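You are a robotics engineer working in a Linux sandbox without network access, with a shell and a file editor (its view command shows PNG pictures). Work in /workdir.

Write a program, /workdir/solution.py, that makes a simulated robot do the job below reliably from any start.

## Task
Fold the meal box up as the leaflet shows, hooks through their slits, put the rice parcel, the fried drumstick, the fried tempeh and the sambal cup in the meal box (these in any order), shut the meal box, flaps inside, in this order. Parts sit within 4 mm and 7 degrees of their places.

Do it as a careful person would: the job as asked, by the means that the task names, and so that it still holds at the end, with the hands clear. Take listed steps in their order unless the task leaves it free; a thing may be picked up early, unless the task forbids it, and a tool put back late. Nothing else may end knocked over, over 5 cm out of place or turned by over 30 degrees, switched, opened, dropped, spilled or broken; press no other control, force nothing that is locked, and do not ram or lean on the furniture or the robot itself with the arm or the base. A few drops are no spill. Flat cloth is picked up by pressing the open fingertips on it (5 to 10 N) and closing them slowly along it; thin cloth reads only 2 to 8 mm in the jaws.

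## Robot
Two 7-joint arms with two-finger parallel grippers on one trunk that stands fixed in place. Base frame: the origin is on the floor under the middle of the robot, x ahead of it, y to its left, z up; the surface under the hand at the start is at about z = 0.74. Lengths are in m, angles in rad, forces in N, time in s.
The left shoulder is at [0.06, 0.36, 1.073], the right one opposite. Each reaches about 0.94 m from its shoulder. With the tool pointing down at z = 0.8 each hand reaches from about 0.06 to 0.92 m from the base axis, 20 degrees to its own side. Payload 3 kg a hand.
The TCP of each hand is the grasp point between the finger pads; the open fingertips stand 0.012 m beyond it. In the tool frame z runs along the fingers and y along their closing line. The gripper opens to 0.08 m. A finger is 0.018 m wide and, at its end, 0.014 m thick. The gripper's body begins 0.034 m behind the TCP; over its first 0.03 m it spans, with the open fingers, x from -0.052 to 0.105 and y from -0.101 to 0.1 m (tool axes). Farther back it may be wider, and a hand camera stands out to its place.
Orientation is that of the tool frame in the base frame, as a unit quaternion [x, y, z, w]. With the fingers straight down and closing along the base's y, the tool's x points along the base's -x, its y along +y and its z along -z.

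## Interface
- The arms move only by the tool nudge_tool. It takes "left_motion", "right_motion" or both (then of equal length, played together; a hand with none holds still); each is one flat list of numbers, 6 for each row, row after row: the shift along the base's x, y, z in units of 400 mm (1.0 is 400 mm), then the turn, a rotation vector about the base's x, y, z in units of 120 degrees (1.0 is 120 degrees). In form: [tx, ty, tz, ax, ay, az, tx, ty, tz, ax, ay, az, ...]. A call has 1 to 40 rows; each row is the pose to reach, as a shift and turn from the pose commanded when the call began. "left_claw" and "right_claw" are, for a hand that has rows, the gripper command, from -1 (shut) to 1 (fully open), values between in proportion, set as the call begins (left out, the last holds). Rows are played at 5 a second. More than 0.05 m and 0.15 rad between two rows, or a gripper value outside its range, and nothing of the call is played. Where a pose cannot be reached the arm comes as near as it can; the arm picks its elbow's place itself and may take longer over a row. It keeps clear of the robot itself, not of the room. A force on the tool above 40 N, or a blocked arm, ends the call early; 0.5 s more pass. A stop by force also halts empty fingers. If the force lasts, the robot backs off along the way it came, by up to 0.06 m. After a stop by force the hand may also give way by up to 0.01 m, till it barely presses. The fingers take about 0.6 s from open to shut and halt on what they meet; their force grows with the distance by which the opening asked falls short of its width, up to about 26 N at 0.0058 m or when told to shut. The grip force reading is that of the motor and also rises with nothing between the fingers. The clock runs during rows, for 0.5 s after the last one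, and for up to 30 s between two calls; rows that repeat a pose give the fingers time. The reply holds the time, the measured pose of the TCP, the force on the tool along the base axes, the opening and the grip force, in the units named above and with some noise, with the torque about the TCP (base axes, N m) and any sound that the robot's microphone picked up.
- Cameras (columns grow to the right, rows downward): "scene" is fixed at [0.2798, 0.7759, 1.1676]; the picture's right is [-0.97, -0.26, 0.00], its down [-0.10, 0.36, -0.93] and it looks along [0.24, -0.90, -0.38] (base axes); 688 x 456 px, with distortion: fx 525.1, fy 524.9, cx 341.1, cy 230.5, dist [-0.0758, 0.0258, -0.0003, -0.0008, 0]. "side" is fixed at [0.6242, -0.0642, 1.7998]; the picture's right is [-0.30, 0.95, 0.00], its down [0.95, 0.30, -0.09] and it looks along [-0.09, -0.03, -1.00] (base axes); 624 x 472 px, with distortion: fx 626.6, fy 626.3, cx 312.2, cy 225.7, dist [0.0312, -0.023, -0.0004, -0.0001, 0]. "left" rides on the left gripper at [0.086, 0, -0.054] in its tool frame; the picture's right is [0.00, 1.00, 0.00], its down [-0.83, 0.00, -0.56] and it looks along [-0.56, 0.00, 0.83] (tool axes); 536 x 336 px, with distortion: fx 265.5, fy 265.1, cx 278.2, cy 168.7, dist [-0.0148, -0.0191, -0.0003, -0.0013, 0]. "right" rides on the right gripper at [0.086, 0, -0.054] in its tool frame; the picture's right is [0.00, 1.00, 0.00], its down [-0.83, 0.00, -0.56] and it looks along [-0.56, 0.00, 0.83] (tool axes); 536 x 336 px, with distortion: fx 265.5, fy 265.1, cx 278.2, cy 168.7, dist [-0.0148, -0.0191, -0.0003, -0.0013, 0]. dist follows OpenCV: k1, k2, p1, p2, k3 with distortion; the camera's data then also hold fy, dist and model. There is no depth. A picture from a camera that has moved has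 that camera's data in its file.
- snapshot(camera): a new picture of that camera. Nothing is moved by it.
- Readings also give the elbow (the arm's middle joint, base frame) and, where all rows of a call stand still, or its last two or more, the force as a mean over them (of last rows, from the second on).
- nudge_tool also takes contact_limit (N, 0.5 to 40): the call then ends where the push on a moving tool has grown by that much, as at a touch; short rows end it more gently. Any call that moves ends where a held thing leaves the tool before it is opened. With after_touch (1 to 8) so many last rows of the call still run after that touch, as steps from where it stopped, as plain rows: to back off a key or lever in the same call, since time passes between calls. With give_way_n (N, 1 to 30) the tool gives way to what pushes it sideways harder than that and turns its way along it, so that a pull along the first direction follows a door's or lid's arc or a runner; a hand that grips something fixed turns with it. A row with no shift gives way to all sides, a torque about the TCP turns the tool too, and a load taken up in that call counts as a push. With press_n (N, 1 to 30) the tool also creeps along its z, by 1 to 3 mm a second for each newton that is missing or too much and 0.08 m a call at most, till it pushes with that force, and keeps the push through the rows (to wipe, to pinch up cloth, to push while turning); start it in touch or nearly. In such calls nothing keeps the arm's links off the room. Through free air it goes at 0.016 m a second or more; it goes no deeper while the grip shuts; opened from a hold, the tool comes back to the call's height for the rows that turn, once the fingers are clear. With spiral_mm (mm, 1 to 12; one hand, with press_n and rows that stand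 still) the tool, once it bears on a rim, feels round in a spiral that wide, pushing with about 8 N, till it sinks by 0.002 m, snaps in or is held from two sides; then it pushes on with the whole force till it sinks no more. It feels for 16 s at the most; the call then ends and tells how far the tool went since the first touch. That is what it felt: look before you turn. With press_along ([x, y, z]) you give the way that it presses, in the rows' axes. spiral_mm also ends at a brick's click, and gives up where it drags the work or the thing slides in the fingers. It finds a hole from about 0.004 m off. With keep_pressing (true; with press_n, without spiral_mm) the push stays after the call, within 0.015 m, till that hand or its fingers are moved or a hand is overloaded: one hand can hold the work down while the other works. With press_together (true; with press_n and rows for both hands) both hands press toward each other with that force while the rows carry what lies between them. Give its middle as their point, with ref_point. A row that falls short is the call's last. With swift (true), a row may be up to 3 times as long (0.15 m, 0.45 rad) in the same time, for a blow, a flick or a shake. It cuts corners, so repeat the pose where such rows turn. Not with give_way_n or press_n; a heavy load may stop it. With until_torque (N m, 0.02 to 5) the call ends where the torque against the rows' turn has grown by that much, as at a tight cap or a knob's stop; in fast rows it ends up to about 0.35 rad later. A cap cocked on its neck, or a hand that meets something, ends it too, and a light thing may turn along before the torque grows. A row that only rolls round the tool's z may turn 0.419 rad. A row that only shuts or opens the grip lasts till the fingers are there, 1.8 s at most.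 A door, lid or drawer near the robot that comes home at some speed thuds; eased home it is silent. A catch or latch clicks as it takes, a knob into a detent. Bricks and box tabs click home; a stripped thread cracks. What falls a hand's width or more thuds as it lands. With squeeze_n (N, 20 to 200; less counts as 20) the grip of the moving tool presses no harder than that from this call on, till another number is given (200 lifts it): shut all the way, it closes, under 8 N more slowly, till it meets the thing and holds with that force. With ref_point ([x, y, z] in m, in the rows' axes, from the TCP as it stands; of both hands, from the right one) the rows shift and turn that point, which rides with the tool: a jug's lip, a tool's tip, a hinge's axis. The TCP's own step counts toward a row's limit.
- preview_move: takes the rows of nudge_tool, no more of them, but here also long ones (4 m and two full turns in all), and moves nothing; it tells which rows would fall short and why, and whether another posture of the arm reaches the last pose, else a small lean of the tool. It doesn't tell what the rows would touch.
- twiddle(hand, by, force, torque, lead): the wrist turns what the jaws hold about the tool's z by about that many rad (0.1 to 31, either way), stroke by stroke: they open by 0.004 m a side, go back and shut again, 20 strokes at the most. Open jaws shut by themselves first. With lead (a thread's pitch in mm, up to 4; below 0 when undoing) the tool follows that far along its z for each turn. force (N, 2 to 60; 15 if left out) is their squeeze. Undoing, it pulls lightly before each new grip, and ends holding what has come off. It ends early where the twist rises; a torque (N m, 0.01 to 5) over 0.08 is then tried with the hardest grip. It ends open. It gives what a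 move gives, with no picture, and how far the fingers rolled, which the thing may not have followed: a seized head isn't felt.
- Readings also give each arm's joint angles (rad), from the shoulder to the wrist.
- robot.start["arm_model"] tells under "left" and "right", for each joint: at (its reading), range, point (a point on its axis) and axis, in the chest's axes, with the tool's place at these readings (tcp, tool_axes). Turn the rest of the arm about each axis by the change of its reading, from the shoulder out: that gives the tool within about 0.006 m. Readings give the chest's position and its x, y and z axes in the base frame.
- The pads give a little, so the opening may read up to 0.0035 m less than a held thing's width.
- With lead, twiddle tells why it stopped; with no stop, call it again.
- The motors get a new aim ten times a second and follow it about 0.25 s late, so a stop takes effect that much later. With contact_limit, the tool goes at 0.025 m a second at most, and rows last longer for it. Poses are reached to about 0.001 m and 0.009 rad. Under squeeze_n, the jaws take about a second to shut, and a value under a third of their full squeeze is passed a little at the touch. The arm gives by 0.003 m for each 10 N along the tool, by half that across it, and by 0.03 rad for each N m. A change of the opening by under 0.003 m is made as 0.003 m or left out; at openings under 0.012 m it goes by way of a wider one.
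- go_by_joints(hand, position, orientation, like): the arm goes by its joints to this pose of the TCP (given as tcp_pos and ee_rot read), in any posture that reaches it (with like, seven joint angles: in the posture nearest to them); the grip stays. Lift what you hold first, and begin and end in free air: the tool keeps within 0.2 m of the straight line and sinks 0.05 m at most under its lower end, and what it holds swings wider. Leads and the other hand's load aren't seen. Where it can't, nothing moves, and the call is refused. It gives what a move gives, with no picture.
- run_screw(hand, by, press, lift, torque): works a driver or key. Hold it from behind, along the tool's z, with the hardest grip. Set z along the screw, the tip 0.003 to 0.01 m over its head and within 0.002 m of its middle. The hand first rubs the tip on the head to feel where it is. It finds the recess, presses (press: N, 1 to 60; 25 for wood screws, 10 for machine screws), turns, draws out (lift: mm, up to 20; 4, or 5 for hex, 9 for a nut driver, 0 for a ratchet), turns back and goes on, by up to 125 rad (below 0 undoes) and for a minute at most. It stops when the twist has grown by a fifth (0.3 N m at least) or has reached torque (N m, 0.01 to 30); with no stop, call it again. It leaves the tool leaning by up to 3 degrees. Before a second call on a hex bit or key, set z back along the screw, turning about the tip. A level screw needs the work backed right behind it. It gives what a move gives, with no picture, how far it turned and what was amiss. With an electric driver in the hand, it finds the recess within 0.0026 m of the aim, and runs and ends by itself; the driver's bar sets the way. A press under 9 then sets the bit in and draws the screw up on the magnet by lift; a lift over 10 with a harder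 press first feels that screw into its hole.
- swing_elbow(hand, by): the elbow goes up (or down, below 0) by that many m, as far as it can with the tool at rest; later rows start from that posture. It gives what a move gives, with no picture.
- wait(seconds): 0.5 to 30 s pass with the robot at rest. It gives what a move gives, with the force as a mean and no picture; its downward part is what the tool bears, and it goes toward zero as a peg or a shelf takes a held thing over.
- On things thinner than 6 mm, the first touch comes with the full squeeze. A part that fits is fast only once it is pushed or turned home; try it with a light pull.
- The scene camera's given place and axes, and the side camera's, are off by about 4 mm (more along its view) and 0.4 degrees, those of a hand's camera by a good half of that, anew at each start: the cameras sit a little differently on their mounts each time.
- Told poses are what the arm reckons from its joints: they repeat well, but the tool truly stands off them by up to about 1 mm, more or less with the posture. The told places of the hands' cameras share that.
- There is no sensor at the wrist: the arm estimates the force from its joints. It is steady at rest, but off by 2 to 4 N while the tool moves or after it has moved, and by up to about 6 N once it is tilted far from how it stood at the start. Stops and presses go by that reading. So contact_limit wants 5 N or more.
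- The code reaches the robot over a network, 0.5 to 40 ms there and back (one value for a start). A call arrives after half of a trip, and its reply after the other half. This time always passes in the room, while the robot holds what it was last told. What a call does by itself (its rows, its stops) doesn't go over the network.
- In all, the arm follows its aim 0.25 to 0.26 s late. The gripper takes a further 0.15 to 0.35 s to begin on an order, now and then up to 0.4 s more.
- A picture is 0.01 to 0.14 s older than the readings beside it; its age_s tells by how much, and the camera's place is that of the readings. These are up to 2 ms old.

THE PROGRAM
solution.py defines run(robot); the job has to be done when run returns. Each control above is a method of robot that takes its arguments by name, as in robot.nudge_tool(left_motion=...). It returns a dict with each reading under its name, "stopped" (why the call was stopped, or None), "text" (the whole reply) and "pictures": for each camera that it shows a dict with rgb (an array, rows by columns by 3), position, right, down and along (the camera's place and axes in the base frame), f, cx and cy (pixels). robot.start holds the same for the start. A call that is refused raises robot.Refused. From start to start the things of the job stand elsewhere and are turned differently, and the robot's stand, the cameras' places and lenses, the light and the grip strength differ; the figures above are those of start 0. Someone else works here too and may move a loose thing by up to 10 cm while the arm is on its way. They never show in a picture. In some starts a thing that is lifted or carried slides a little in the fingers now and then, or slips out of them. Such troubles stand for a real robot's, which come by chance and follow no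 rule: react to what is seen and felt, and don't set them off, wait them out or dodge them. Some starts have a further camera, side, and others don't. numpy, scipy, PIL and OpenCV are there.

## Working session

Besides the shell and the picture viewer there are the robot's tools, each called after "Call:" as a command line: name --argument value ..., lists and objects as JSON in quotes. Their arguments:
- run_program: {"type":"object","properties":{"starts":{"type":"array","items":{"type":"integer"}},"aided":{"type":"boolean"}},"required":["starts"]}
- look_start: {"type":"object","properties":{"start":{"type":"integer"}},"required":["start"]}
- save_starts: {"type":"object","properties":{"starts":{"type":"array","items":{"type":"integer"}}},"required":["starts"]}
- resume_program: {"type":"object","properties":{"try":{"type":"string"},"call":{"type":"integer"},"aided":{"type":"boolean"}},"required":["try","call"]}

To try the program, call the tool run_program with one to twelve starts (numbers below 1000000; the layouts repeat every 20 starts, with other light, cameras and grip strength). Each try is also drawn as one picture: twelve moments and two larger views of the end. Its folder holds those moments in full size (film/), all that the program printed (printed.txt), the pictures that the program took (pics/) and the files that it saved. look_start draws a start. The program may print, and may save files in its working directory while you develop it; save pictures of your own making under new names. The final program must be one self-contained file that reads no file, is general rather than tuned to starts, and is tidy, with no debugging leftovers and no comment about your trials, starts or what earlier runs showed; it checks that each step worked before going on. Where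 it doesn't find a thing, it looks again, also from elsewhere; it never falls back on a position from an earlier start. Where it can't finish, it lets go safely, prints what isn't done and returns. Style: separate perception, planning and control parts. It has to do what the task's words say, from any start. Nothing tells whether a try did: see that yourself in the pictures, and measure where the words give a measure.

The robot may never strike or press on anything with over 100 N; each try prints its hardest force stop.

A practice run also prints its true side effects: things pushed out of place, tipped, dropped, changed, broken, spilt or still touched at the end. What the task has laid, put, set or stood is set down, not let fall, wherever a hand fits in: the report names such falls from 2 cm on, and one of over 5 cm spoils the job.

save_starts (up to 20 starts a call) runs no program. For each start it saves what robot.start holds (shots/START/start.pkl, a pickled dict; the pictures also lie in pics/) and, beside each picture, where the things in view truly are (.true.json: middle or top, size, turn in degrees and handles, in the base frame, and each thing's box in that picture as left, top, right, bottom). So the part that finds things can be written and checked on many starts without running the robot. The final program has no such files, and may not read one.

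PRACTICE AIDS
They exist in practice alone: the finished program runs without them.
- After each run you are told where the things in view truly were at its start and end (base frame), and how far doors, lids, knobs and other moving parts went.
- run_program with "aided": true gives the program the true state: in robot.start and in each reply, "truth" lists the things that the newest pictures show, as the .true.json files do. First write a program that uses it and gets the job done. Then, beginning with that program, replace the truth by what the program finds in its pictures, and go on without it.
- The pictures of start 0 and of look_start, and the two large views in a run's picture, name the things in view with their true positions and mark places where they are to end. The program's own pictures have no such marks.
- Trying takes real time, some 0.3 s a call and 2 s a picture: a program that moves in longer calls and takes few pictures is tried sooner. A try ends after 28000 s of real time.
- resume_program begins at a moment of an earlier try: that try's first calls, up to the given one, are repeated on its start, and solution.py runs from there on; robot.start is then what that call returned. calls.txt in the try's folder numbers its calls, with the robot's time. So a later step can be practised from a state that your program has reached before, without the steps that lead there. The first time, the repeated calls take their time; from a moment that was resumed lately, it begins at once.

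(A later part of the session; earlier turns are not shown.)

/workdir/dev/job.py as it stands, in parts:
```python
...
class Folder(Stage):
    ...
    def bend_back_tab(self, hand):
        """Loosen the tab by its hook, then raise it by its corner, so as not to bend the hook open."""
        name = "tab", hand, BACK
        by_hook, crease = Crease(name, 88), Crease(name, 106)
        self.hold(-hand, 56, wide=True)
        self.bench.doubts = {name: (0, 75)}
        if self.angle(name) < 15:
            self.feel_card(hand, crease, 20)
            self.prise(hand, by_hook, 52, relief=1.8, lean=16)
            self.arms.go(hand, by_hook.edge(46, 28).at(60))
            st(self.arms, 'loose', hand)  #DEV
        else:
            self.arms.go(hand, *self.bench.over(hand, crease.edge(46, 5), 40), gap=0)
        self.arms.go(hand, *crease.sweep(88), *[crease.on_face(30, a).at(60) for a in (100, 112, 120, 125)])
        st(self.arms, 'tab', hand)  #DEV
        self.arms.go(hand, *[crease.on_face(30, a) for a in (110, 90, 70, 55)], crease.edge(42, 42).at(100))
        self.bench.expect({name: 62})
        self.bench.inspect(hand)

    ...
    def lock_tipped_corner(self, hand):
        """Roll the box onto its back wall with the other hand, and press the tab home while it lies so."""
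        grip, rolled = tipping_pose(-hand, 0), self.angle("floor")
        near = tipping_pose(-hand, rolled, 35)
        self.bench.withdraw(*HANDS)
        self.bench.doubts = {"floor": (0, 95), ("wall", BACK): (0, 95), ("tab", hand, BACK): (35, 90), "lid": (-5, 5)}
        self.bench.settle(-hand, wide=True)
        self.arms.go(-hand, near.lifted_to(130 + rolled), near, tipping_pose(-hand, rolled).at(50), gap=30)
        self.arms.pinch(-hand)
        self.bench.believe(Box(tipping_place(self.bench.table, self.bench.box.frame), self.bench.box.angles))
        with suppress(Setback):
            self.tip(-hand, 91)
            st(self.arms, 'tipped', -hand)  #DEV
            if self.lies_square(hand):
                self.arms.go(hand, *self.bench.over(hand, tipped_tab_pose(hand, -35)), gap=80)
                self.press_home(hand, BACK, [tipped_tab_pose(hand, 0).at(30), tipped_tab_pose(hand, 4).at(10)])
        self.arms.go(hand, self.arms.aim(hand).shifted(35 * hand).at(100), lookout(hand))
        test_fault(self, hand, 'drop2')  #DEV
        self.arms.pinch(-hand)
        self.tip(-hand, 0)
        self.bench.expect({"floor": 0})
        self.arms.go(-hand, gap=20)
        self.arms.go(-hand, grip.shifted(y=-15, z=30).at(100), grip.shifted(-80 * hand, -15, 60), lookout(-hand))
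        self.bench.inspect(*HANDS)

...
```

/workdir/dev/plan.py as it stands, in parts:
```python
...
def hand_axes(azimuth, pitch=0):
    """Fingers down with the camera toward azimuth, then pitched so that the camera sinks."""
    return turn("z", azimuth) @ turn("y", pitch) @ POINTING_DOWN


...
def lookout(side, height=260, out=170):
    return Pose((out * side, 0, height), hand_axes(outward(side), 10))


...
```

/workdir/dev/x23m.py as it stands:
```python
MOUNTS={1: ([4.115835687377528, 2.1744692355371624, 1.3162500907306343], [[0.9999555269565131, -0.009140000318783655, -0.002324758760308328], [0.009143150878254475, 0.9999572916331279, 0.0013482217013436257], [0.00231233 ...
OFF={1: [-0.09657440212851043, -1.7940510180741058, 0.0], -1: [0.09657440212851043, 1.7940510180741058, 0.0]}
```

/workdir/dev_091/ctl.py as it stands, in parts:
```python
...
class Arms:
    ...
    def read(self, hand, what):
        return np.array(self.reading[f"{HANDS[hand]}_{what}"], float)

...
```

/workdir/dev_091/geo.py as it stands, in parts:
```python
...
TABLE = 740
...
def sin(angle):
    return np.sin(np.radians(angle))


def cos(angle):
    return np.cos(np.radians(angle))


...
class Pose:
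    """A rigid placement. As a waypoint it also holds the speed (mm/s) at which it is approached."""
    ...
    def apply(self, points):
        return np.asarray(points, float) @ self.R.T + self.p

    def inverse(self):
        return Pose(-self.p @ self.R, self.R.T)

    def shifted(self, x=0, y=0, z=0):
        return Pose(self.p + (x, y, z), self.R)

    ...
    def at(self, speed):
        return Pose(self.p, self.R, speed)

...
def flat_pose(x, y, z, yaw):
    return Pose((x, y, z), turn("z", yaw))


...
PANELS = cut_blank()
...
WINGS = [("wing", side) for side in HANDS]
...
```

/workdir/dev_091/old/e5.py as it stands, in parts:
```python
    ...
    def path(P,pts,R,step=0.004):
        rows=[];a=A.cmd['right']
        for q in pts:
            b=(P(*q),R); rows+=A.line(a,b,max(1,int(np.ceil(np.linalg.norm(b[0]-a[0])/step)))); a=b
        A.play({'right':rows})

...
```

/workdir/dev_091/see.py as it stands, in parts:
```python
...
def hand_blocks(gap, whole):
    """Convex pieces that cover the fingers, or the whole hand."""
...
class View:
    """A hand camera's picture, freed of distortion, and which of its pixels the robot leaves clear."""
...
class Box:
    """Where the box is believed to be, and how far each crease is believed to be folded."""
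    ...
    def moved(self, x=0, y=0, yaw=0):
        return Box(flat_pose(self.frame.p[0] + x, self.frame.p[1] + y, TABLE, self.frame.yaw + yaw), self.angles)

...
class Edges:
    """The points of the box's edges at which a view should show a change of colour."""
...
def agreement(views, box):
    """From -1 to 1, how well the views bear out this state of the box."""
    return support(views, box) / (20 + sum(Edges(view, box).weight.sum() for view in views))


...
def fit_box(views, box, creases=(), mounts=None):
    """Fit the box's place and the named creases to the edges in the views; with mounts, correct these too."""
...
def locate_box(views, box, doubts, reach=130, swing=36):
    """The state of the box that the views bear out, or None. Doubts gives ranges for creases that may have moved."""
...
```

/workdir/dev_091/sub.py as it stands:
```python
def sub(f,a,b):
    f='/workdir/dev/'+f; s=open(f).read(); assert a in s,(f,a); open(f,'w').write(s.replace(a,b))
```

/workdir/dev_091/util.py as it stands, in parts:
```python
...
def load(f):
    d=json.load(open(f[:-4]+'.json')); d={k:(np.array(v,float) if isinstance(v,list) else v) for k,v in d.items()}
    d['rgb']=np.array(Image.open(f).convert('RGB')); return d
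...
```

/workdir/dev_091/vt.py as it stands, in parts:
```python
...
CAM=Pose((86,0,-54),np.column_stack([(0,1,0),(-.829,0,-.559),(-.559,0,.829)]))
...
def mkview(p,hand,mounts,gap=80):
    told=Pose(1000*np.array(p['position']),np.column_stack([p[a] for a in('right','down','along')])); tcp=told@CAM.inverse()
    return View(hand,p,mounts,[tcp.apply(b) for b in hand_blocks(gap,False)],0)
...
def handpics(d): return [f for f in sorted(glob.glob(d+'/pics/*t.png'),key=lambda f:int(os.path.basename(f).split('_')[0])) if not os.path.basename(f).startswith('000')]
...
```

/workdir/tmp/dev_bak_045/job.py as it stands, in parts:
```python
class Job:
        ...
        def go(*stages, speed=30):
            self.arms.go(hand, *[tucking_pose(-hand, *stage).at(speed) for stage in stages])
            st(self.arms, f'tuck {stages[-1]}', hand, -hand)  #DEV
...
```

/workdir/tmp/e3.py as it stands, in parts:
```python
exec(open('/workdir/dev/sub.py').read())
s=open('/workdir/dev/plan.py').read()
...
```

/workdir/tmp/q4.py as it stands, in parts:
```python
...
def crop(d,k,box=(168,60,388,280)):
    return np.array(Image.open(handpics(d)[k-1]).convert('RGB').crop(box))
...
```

```bash
cd /workdir && python3 - <<'EOF'
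exec(open('dev/sub.py').read())
sub('job.py','relief=1.8, lean=16','relief=2.7, lean=16')
sub('job.py','self.arms.go(-hand, grip.shifted(y=-15, z=30).at(100), grip.shifted(-80 * hand, -15, 60), lookout(-hand))','self.arms.go(-hand, grip.shifted(z=35).at(100), grip.shifted(-80 * hand, z=60), lookout(-hand))')
EOF
python3 dev/mk.py; timeout 500 python3 dev/ksim.py -b T=13 9 15 13 2>&1 | tail -8 | cut -c1-260; python3 - <<'EOF'
import json,glob,os
fs=sorted(glob.glob('runs/091_start323/pics/*.json'))
print(' '.join(f"{os.path.basename(f)[:5]}:{round(1000*json.load(open(f))['position'][2])}" for f in fs if 215<int(os.path.basename(f)[:3])<345))
EOF
```

```text
L9 e340 at [470.   0.] slides 1 t662
    13 lpalm -25.54 RWG[88. 51. 89.] t329; lbulge -15.00 LID[88. 36. 87.] t330; lcam -4.47 LID[ 88. 101.  78.] t328; lrod -6.00 LID[88. 80. 87.] t329; llink7 -11.56 TF[88. 51. 89.] t329; rbulge -5.52 LWG[-117.   35.   38.] t325
L15 e440 at [ 540. -150.] slides 2 t701
    13 lpalm -25.54 RWG[88. 51. 89.] t373; lbulge -15.00 RWG[88. 43. 88.] t373; lcam -4.47 LID[ 88. 101.  78.] t372; lrod -6.00 RWG[88. 80. 87.] t372; llink7 -11.54 TF[88. 51. 89.] t373; arms -2.00 (23, 4, 3) t342; rbulge -5.52 LWG[-117.   35.   38.] t368
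L13 e390 at [ 515. -130.] slides 2 t689
    13 lpalm -25.54 RWG[88. 51. 89.] t367; lbulge -15.00 RWG[88. 43. 88.] t368; lcam -4.47 LID[ 88. 101.  78.] t366; lrod -6.00 RWG[88. 65. 89.] t367; llink7 -11.54 TF[88. 51. 89.] t367; rbulge -5.52 LWG[-117.   35.   38.] t363
223_l:979 229_l:979 245_l:978 246_r:980 252_r:980 259_l:978 260_r:979 280_l:1214 281_r:1215 286_l:979 287_r:979 295_l:978 307_l:1038 308_r:1040 311_l:1038 312_r:1040 320_l:1038 321_r:1039 329_l:1038 330_r:1039 337_l:1039 338_r:1039
```

```bash
cd /workdir && python3 - <<'EOF'
from PIL import Image, ImageDraw
names=['252_right','259_left','260_right','286_left','287_right','295_left']
W,H=400,336
im=Image.new('RGB',(3*W,2*H))
for i,n in enumerate(names):
    a=Image.open(f'runs/091_start323/pics/{n}.png').convert('RGB').crop((78,0,478,336))
    ImageDraw.Draw(a).text((4,4),n,fill=(255,255,0))
    im.paste(a,((i%3)*W,(i//3)*H))
im.save('tmp/m1.png')
EOF
awk '$1>=228 && $1<=285{printf "%s %s %s;",$1,$2,substr($4,1,4)}' runs/091_start323/calls.txt
```

```text
228 394.2 nudg;229 395.3 nudg;230 402.1 nudg;231 403.4 nudg;232 404.1 nudg;233 409.7 nudg;234 410.6 nudg;235 412.7 nudg;236 415.6 go_b;237 420.0 go_b;238 420.9 nudg;239 422.0 go_b;240 423.0 go_b;241 424.4 nudg;242 425.4 wait;243 425.4 snap;244 425.4 snap;245 429.6 nudg;246 431.0 go_b;247 432.4 go_b;248 433.4 wait;249 433.4 snap;250 433.5 snap;251 435.5 nudg;252 436.6 go_b;253 440.9 nudg;254 442.1 nudg;255 448.4 nudg;256 449.5 wait;257 449.5 snap;258 451.7 nudg;259 453.9 nudg;260 456.1 nudg;261 456.9 nudg;262 464.3 nudg;263 465.2 nudg;264 469.7 nudg;265 470.6 nudg;266 471.8 go_b;267 472.8 wait;268 472.8 snap;269 472.9 snap;270 474.9 nudg;271 475.9 wait;272 475.9 snap;273 476.0 snap;274 479.1 nudg;275 480.9 nudg;276 482.8 nudg;277 483.7 nudg;278 485.0 nudg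;279 486.9 nudg;280 487.9 wait;281 487.9 snap;282 488.0 snap;283 492.7 nudg;284 493.8 nudg;285 494.9 nudg;
```

View /workdir/tmp/m1.png

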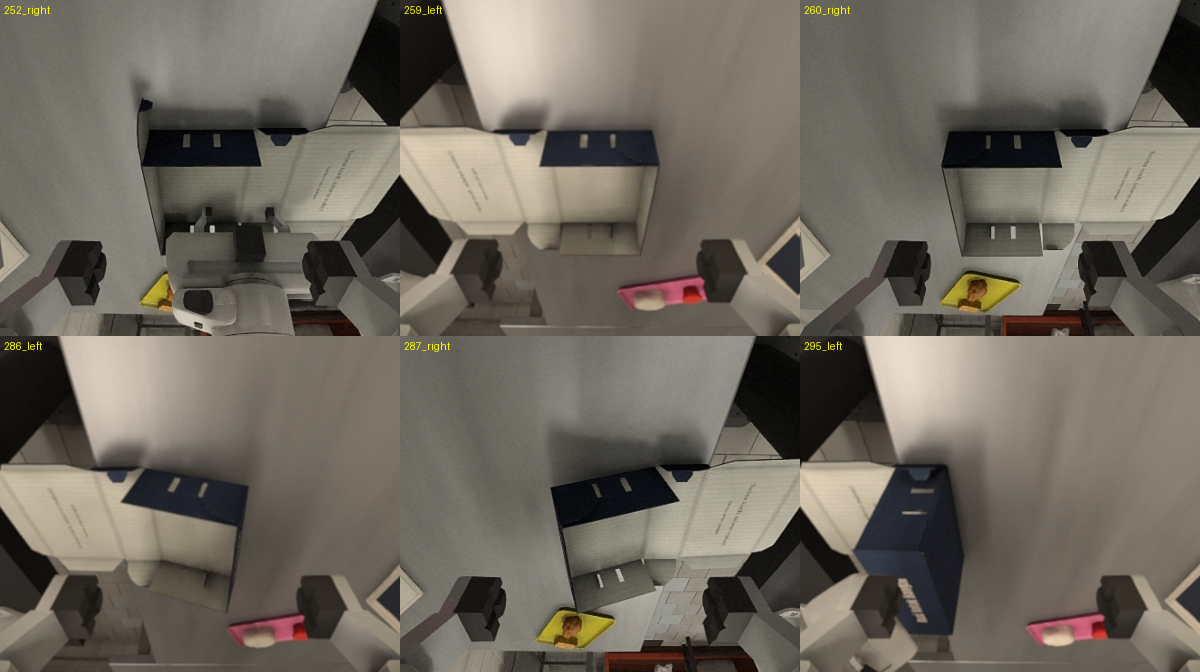

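```bash
cd /workdir && sed -n '/^def agreement/,/^def calibrate_camera/p' dev/see.py | head -75; cd tmp; cat > c10.py <<'EOF'
import sys; sys.path[:0]=['/workdir','/workdir/dev']
from vt import *
from util import load
exec(open('/workdir/dev/x23m.py').read())
M={h:Pose(p,np.array(R)) for h,(p,R) in MOUNTS.items()}
d='/workdir/runs/091_start322/pics/'
from PIL import Image
im=Image.new('RGB',(800,336))
for i,n in enumerate(('496_left','522_left')): im.paste(Image.open(d+n+'.png').convert('RGB').crop((78,0,478,336)),(400*i,0))
im.save('m1.png')
EOF
python3 c10.py; grep -h "^LOOK" ../runs/074_*/log.txt ../runs/069_*/log.txt | awk '$3=="l"||$3=="r"' | grep -o " a0\.[0-9]*" | sort | head -12 | tr '\n' ' '
```

```text
def agreement(views, box):
    """From -1 to 1, how well the views bear out this state of the box."""
    return support(views, box) / (20 + sum(Edges(view, box).weight.sum() for view in views))


def search_box(views, box, reach, swing):
    """The best rough place for the box, within reach and swing of where it is believed to be."""
    shifts, found = steps(-reach, reach, 4), []
    for yaw in steps(-swing, swing, 3):
        votes = np.zeros((len(shifts), len(shifts)))
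        for view in views:
            edges = Edges(view, box.moved(yaw=yaw), whole=True)
            spots = view.on_level(edges.pixel, TABLE)
            runs = view.on_level(edges.pixel + edges.along, TABLE) - spots
            directions = np.round((heading(runs.T) + 90) * DIRECTIONS / 180).astype(int) % DIRECTIONS
            gains = (view.pose.p[2] - TABLE) / np.maximum(view.pose.p[2] - edges.point[:, 2], 1)
            for spot, direction, gain in list(zip(spots, directions, gains))[::3]:
                if gain < 1.6:
                    rows, columns = (np.clip((spot[k] + gain * shifts - axis[0]) / MAP_CELL + 1.5, 0, len(axis) + 1)
                                     .astype(int) for k, axis in enumerate((MAP_X, MAP_Y)))
                    votes += view.edge_maps[direction][rows][:, columns]
        row, column = np.unravel_index(votes.argmax(), votes.shape)
        found.append((votes.max(), shifts[row], shifts[column], yaw))
    return box.moved(*max(found)[1:])


def scan_crease(views, box, name, low, high):
    """The box with the one crease at the angle that the views bear out best; in doubt, the believed one."""
    def merit(angle):
        return support(views, box.folded({name: angle})) - min(abs(angle - box.angles[name]) / 15, 1)
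    return box.folded({name: max([box.angles[name], *steps(low, high, 140 / PANELS[name].length)], key=merit)})


def small_motion(values):
    return Pose(values[:3], Rotation.from_rotvec(np.radians(values[3:])).as_matrix())


def fit_box(views, box, creases=(), mounts=None):
    """Fit the box's place and the named creases to the edges in the views; with mounts, correct these too."""
    count = 3 + len(creases)
    hands = list(mounts or ())
    doubt = vec(10, 10, 5, *[4] * len(creases), *[2, 2, 3, 0.2, 0.2, 0.2] * len(hands))
    total = np.zeros(len(doubt))

    def changed(step):
        turned = {name: box.angles[name] + by for name, by in zip(creases, step[3:])}
        return box.moved(*step[:3]).folded(turned), dict(zip(hands, map(small_motion, step[count:].reshape(-1, 6))))

    for reach in [8] * bool(mounts) + [5, 3, 2, 1.5]:
        edges = [Edges(view, box) for view in views]
        offset, trust = np.hstack([each.match(reach) for each in edges])
        slopes = np.column_stack([np.hstack([each.shift(trial, moves.get(each.view.hand, Pose())) for each in edges])
                                  for trial, moves in map(changed, 0.01 * np.eye(len(doubt)))]) / 0.01
        step = np.zeros(len(doubt))
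        for _ in range(8):
            weighted = slopes.T * trust / (1 + ((offset - slopes @ step) / (0.4 * reach)) ** 2)
            step = np.linalg.solve(weighted @ slopes + np.diag(doubt ** -2), weighted @ offset - total / doubt ** 2)
        total += step
        box, moves = changed(step)
        for hand, move in moves.items():
            mounts[hand] = mounts[hand] @ move
    return box


def calibrate_camera(views, box, mounts):
 a0.24  a0.37  a0.37  a0.40  a0.40  a0.42  a0.42  a0.42  a0.42  a0.42  a0.43  a0.43 
```

View /workdir/tmp/m1.png

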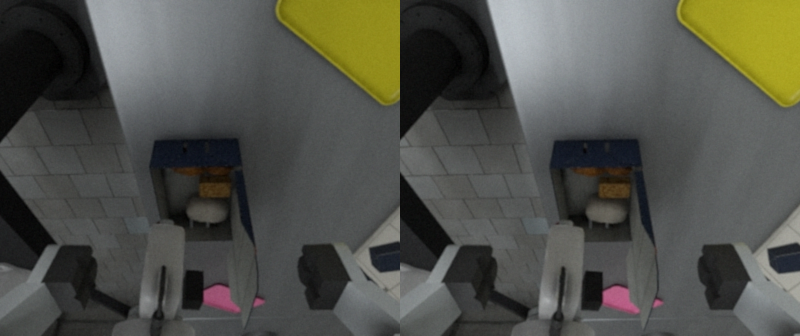

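```bash
cd /workdir && sed -n '/^def locate_box/,/^class /p' dev/see.py | head -32; grep -n "def support" -A6 dev/see.py; grep -n "def strength\|def sharp\|def fit\b" -A8 dev/see.py | head -24; cd tmp; cat > c10.py <<'EOF'
import sys; sys.path[:0]=['/workdir','/workdir/dev']
from vt import *
from util import load
exec(open('/workdir/dev/x23m.py').read())
M={h:Pose(p,np.array(R)) for h,(p,R) in MOUNTS.items()}
d='/workdir/runs/091_start322/pics/'
ang={k:90 for k in PANELS}; ang.update({'floor':0,'lid':0,'tuck':0,**dict.fromkeys(WINGS,34)})
B=Box(flat_pose(541,0,TABLE,-91),ang)
for n in('496_left','522_left','504_left'):
  for mask in (1,0):
    p=load(d+n+'.png'); told=Pose(1000*np.array(p['position']),np.column_stack([p[a] for a in('right','down','along')])); tcp=told@CAM.inverse()
    other=B.frame@Pose((8,-46,105),hand_axes(-90))
    v=View(1,p,M,[tcp.apply(b) for b in hand_blocks(80,False)]+mask*[other.apply(b) for b in hand_blocks(42,True)],0)
    b=fit_box([v],B); print(n,mask,round(agreement([v],b),2),round(Edges(v,b).weight.sum()),b.frame.p,bool(locate_box([v],B,{})))
EOF
python3 c10.py
```

```text
def locate_box(views, box, doubts, reach=130, swing=36):
    """The state of the box that the views bear out, or None. Doubts gives ranges for creases that may have moved."""
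    def refined(guess):
        for name, (low, high) in doubts.items():
            guess = scan_crease(views, guess, name, low, high)
        return fit_box(views, guess, list({"lid": None, **doubts}))

    found = [refined(fit_box(views, box))]
    if agreement(views, found[0]) < 0.55:
        found.append(refined(fit_box(views, search_box(views, box, reach, swing))))
    best = max(found, key=lambda each: support(views, each))
    return best if agreement(views, best) > 0.2 else None


class Table:
198:    def support(self):
199-        """From -1 to 1 for each point, as the picture belies or bears out an edge there."""
200-        strength = self.contrast(vec(-0.7, 0, 0.7)).max(axis=1) ** 2
201-        return self.weight * (strength - 1) / (strength + 1)
202-
203-    def match(self, reach):
204-        """How far out from each point the picture's edge lies, and how much that can be trusted."""
--
221:def support(views, box):
222-    return sum(Edges(view, box).support().sum() for view in views)
223-
224-
225-def agreement(views, box):
226-    """From -1 to 1, how well the views bear out this state of the box."""
227-    return support(views, box) / (20 + sum(Edges(view, box).weight.sum() for view in views))
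496_left 1 0.24 222 [541.2  -0.3 740. ] True
496_left 0 0.2 236 [541.2  -0.3 740. ] True
522_left 1 0.36 221 [541.2  -0.3 740. ] True
522_left 0 0.31 235 [541.2  -0.3 740. ] True
504_left 1 0.25 223 [541.   0. 740.] True
504_left 0 0.28 235 [540.4  -0.  740. ] True
```

```bash
cd /workdir/tmp; python3 - <<'EOF'
src=open('c10.py').read().split("for n in(")[0]; exec(src)
for f in handpics(d[:-6]):
    n=os.path.basename(f)[:-4]
    if not 330<int(n[:3])<556: continue
    p=load(f); h=1 if 'left' in n else -1
    if abs(p['position'][2]-1.039)>.003: continue
    v=mkview(p,h,M); b=fit_box([v],B); print(n,round(p['position'][1]*1000),round(agreement([v],b),2),end='; ')
print()
# agreement of wrong places
import random
for n in('496_left','522_left','534_left','535_right'):
    p=load(d+n+'.png'); v=mkview(p,1 if 'left' in n else -1,M); A=[]
    for r in (25,45,70,100):
        for a in range(0,360,30):
            b=fit_box([v],B.moved(r*cos(a),r*sin(a),0)); b=fit_box([v],b,['lid'])
            if np.linalg.norm(b.frame.p-B.frame.p)>8: A.append(agreement([v],b))
    print(n,np.sort(A)[-4:]*100)
EOF
```

```text
342_left 266 0.43; 343_right -262 0.64; 365_left 322 0.4; 373_left 322 0.48; 381_left 322 0.49; 390_left 321 0.5; 409_right -317 0.5; 417_right -317 0.61; 426_right -317 0.6; 434_right -318 0.59; 454_right -318 0.59; 462_right -318 0.62; 471_right -318 0.61; 496_left 321 0.2; 504_left 321 0.28; 522_left 321 0.31; 531_left 321 0.3; 534_left 267 0.51; 535_right -261 0.66; 553_left 266 0.34; 554_right -262 0.47; 
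496_left [-39.1 -37.8 -32.4 -27.1]
522_left [-34.9 -34.9 -34.3 -27.1]
534_left [-24.9 -24.9 -24.6 -24.6]
535_right [-19.7 -19.7 -18.5  -9.9]
```

```bash
cd /workdir && python3 - <<'EOF'
exec(open('dev/sub.py').read())
sub('see.py','''    return best if agreement(views, best) > 0.2 else None''','''    as_expected = not doubts and np.linalg.norm(best.frame.p - box.frame.p) < 4
    return best if agreement(views, best) > (0.05 if as_expected else 0.2) else None''')
EOF
python3 dev/mk.py && python3 dev/fake.py 10 2>&1 | tail -2
```

```text
The meal box is folded, filled and shut.
calls 337 pics 122 time 772.5
```

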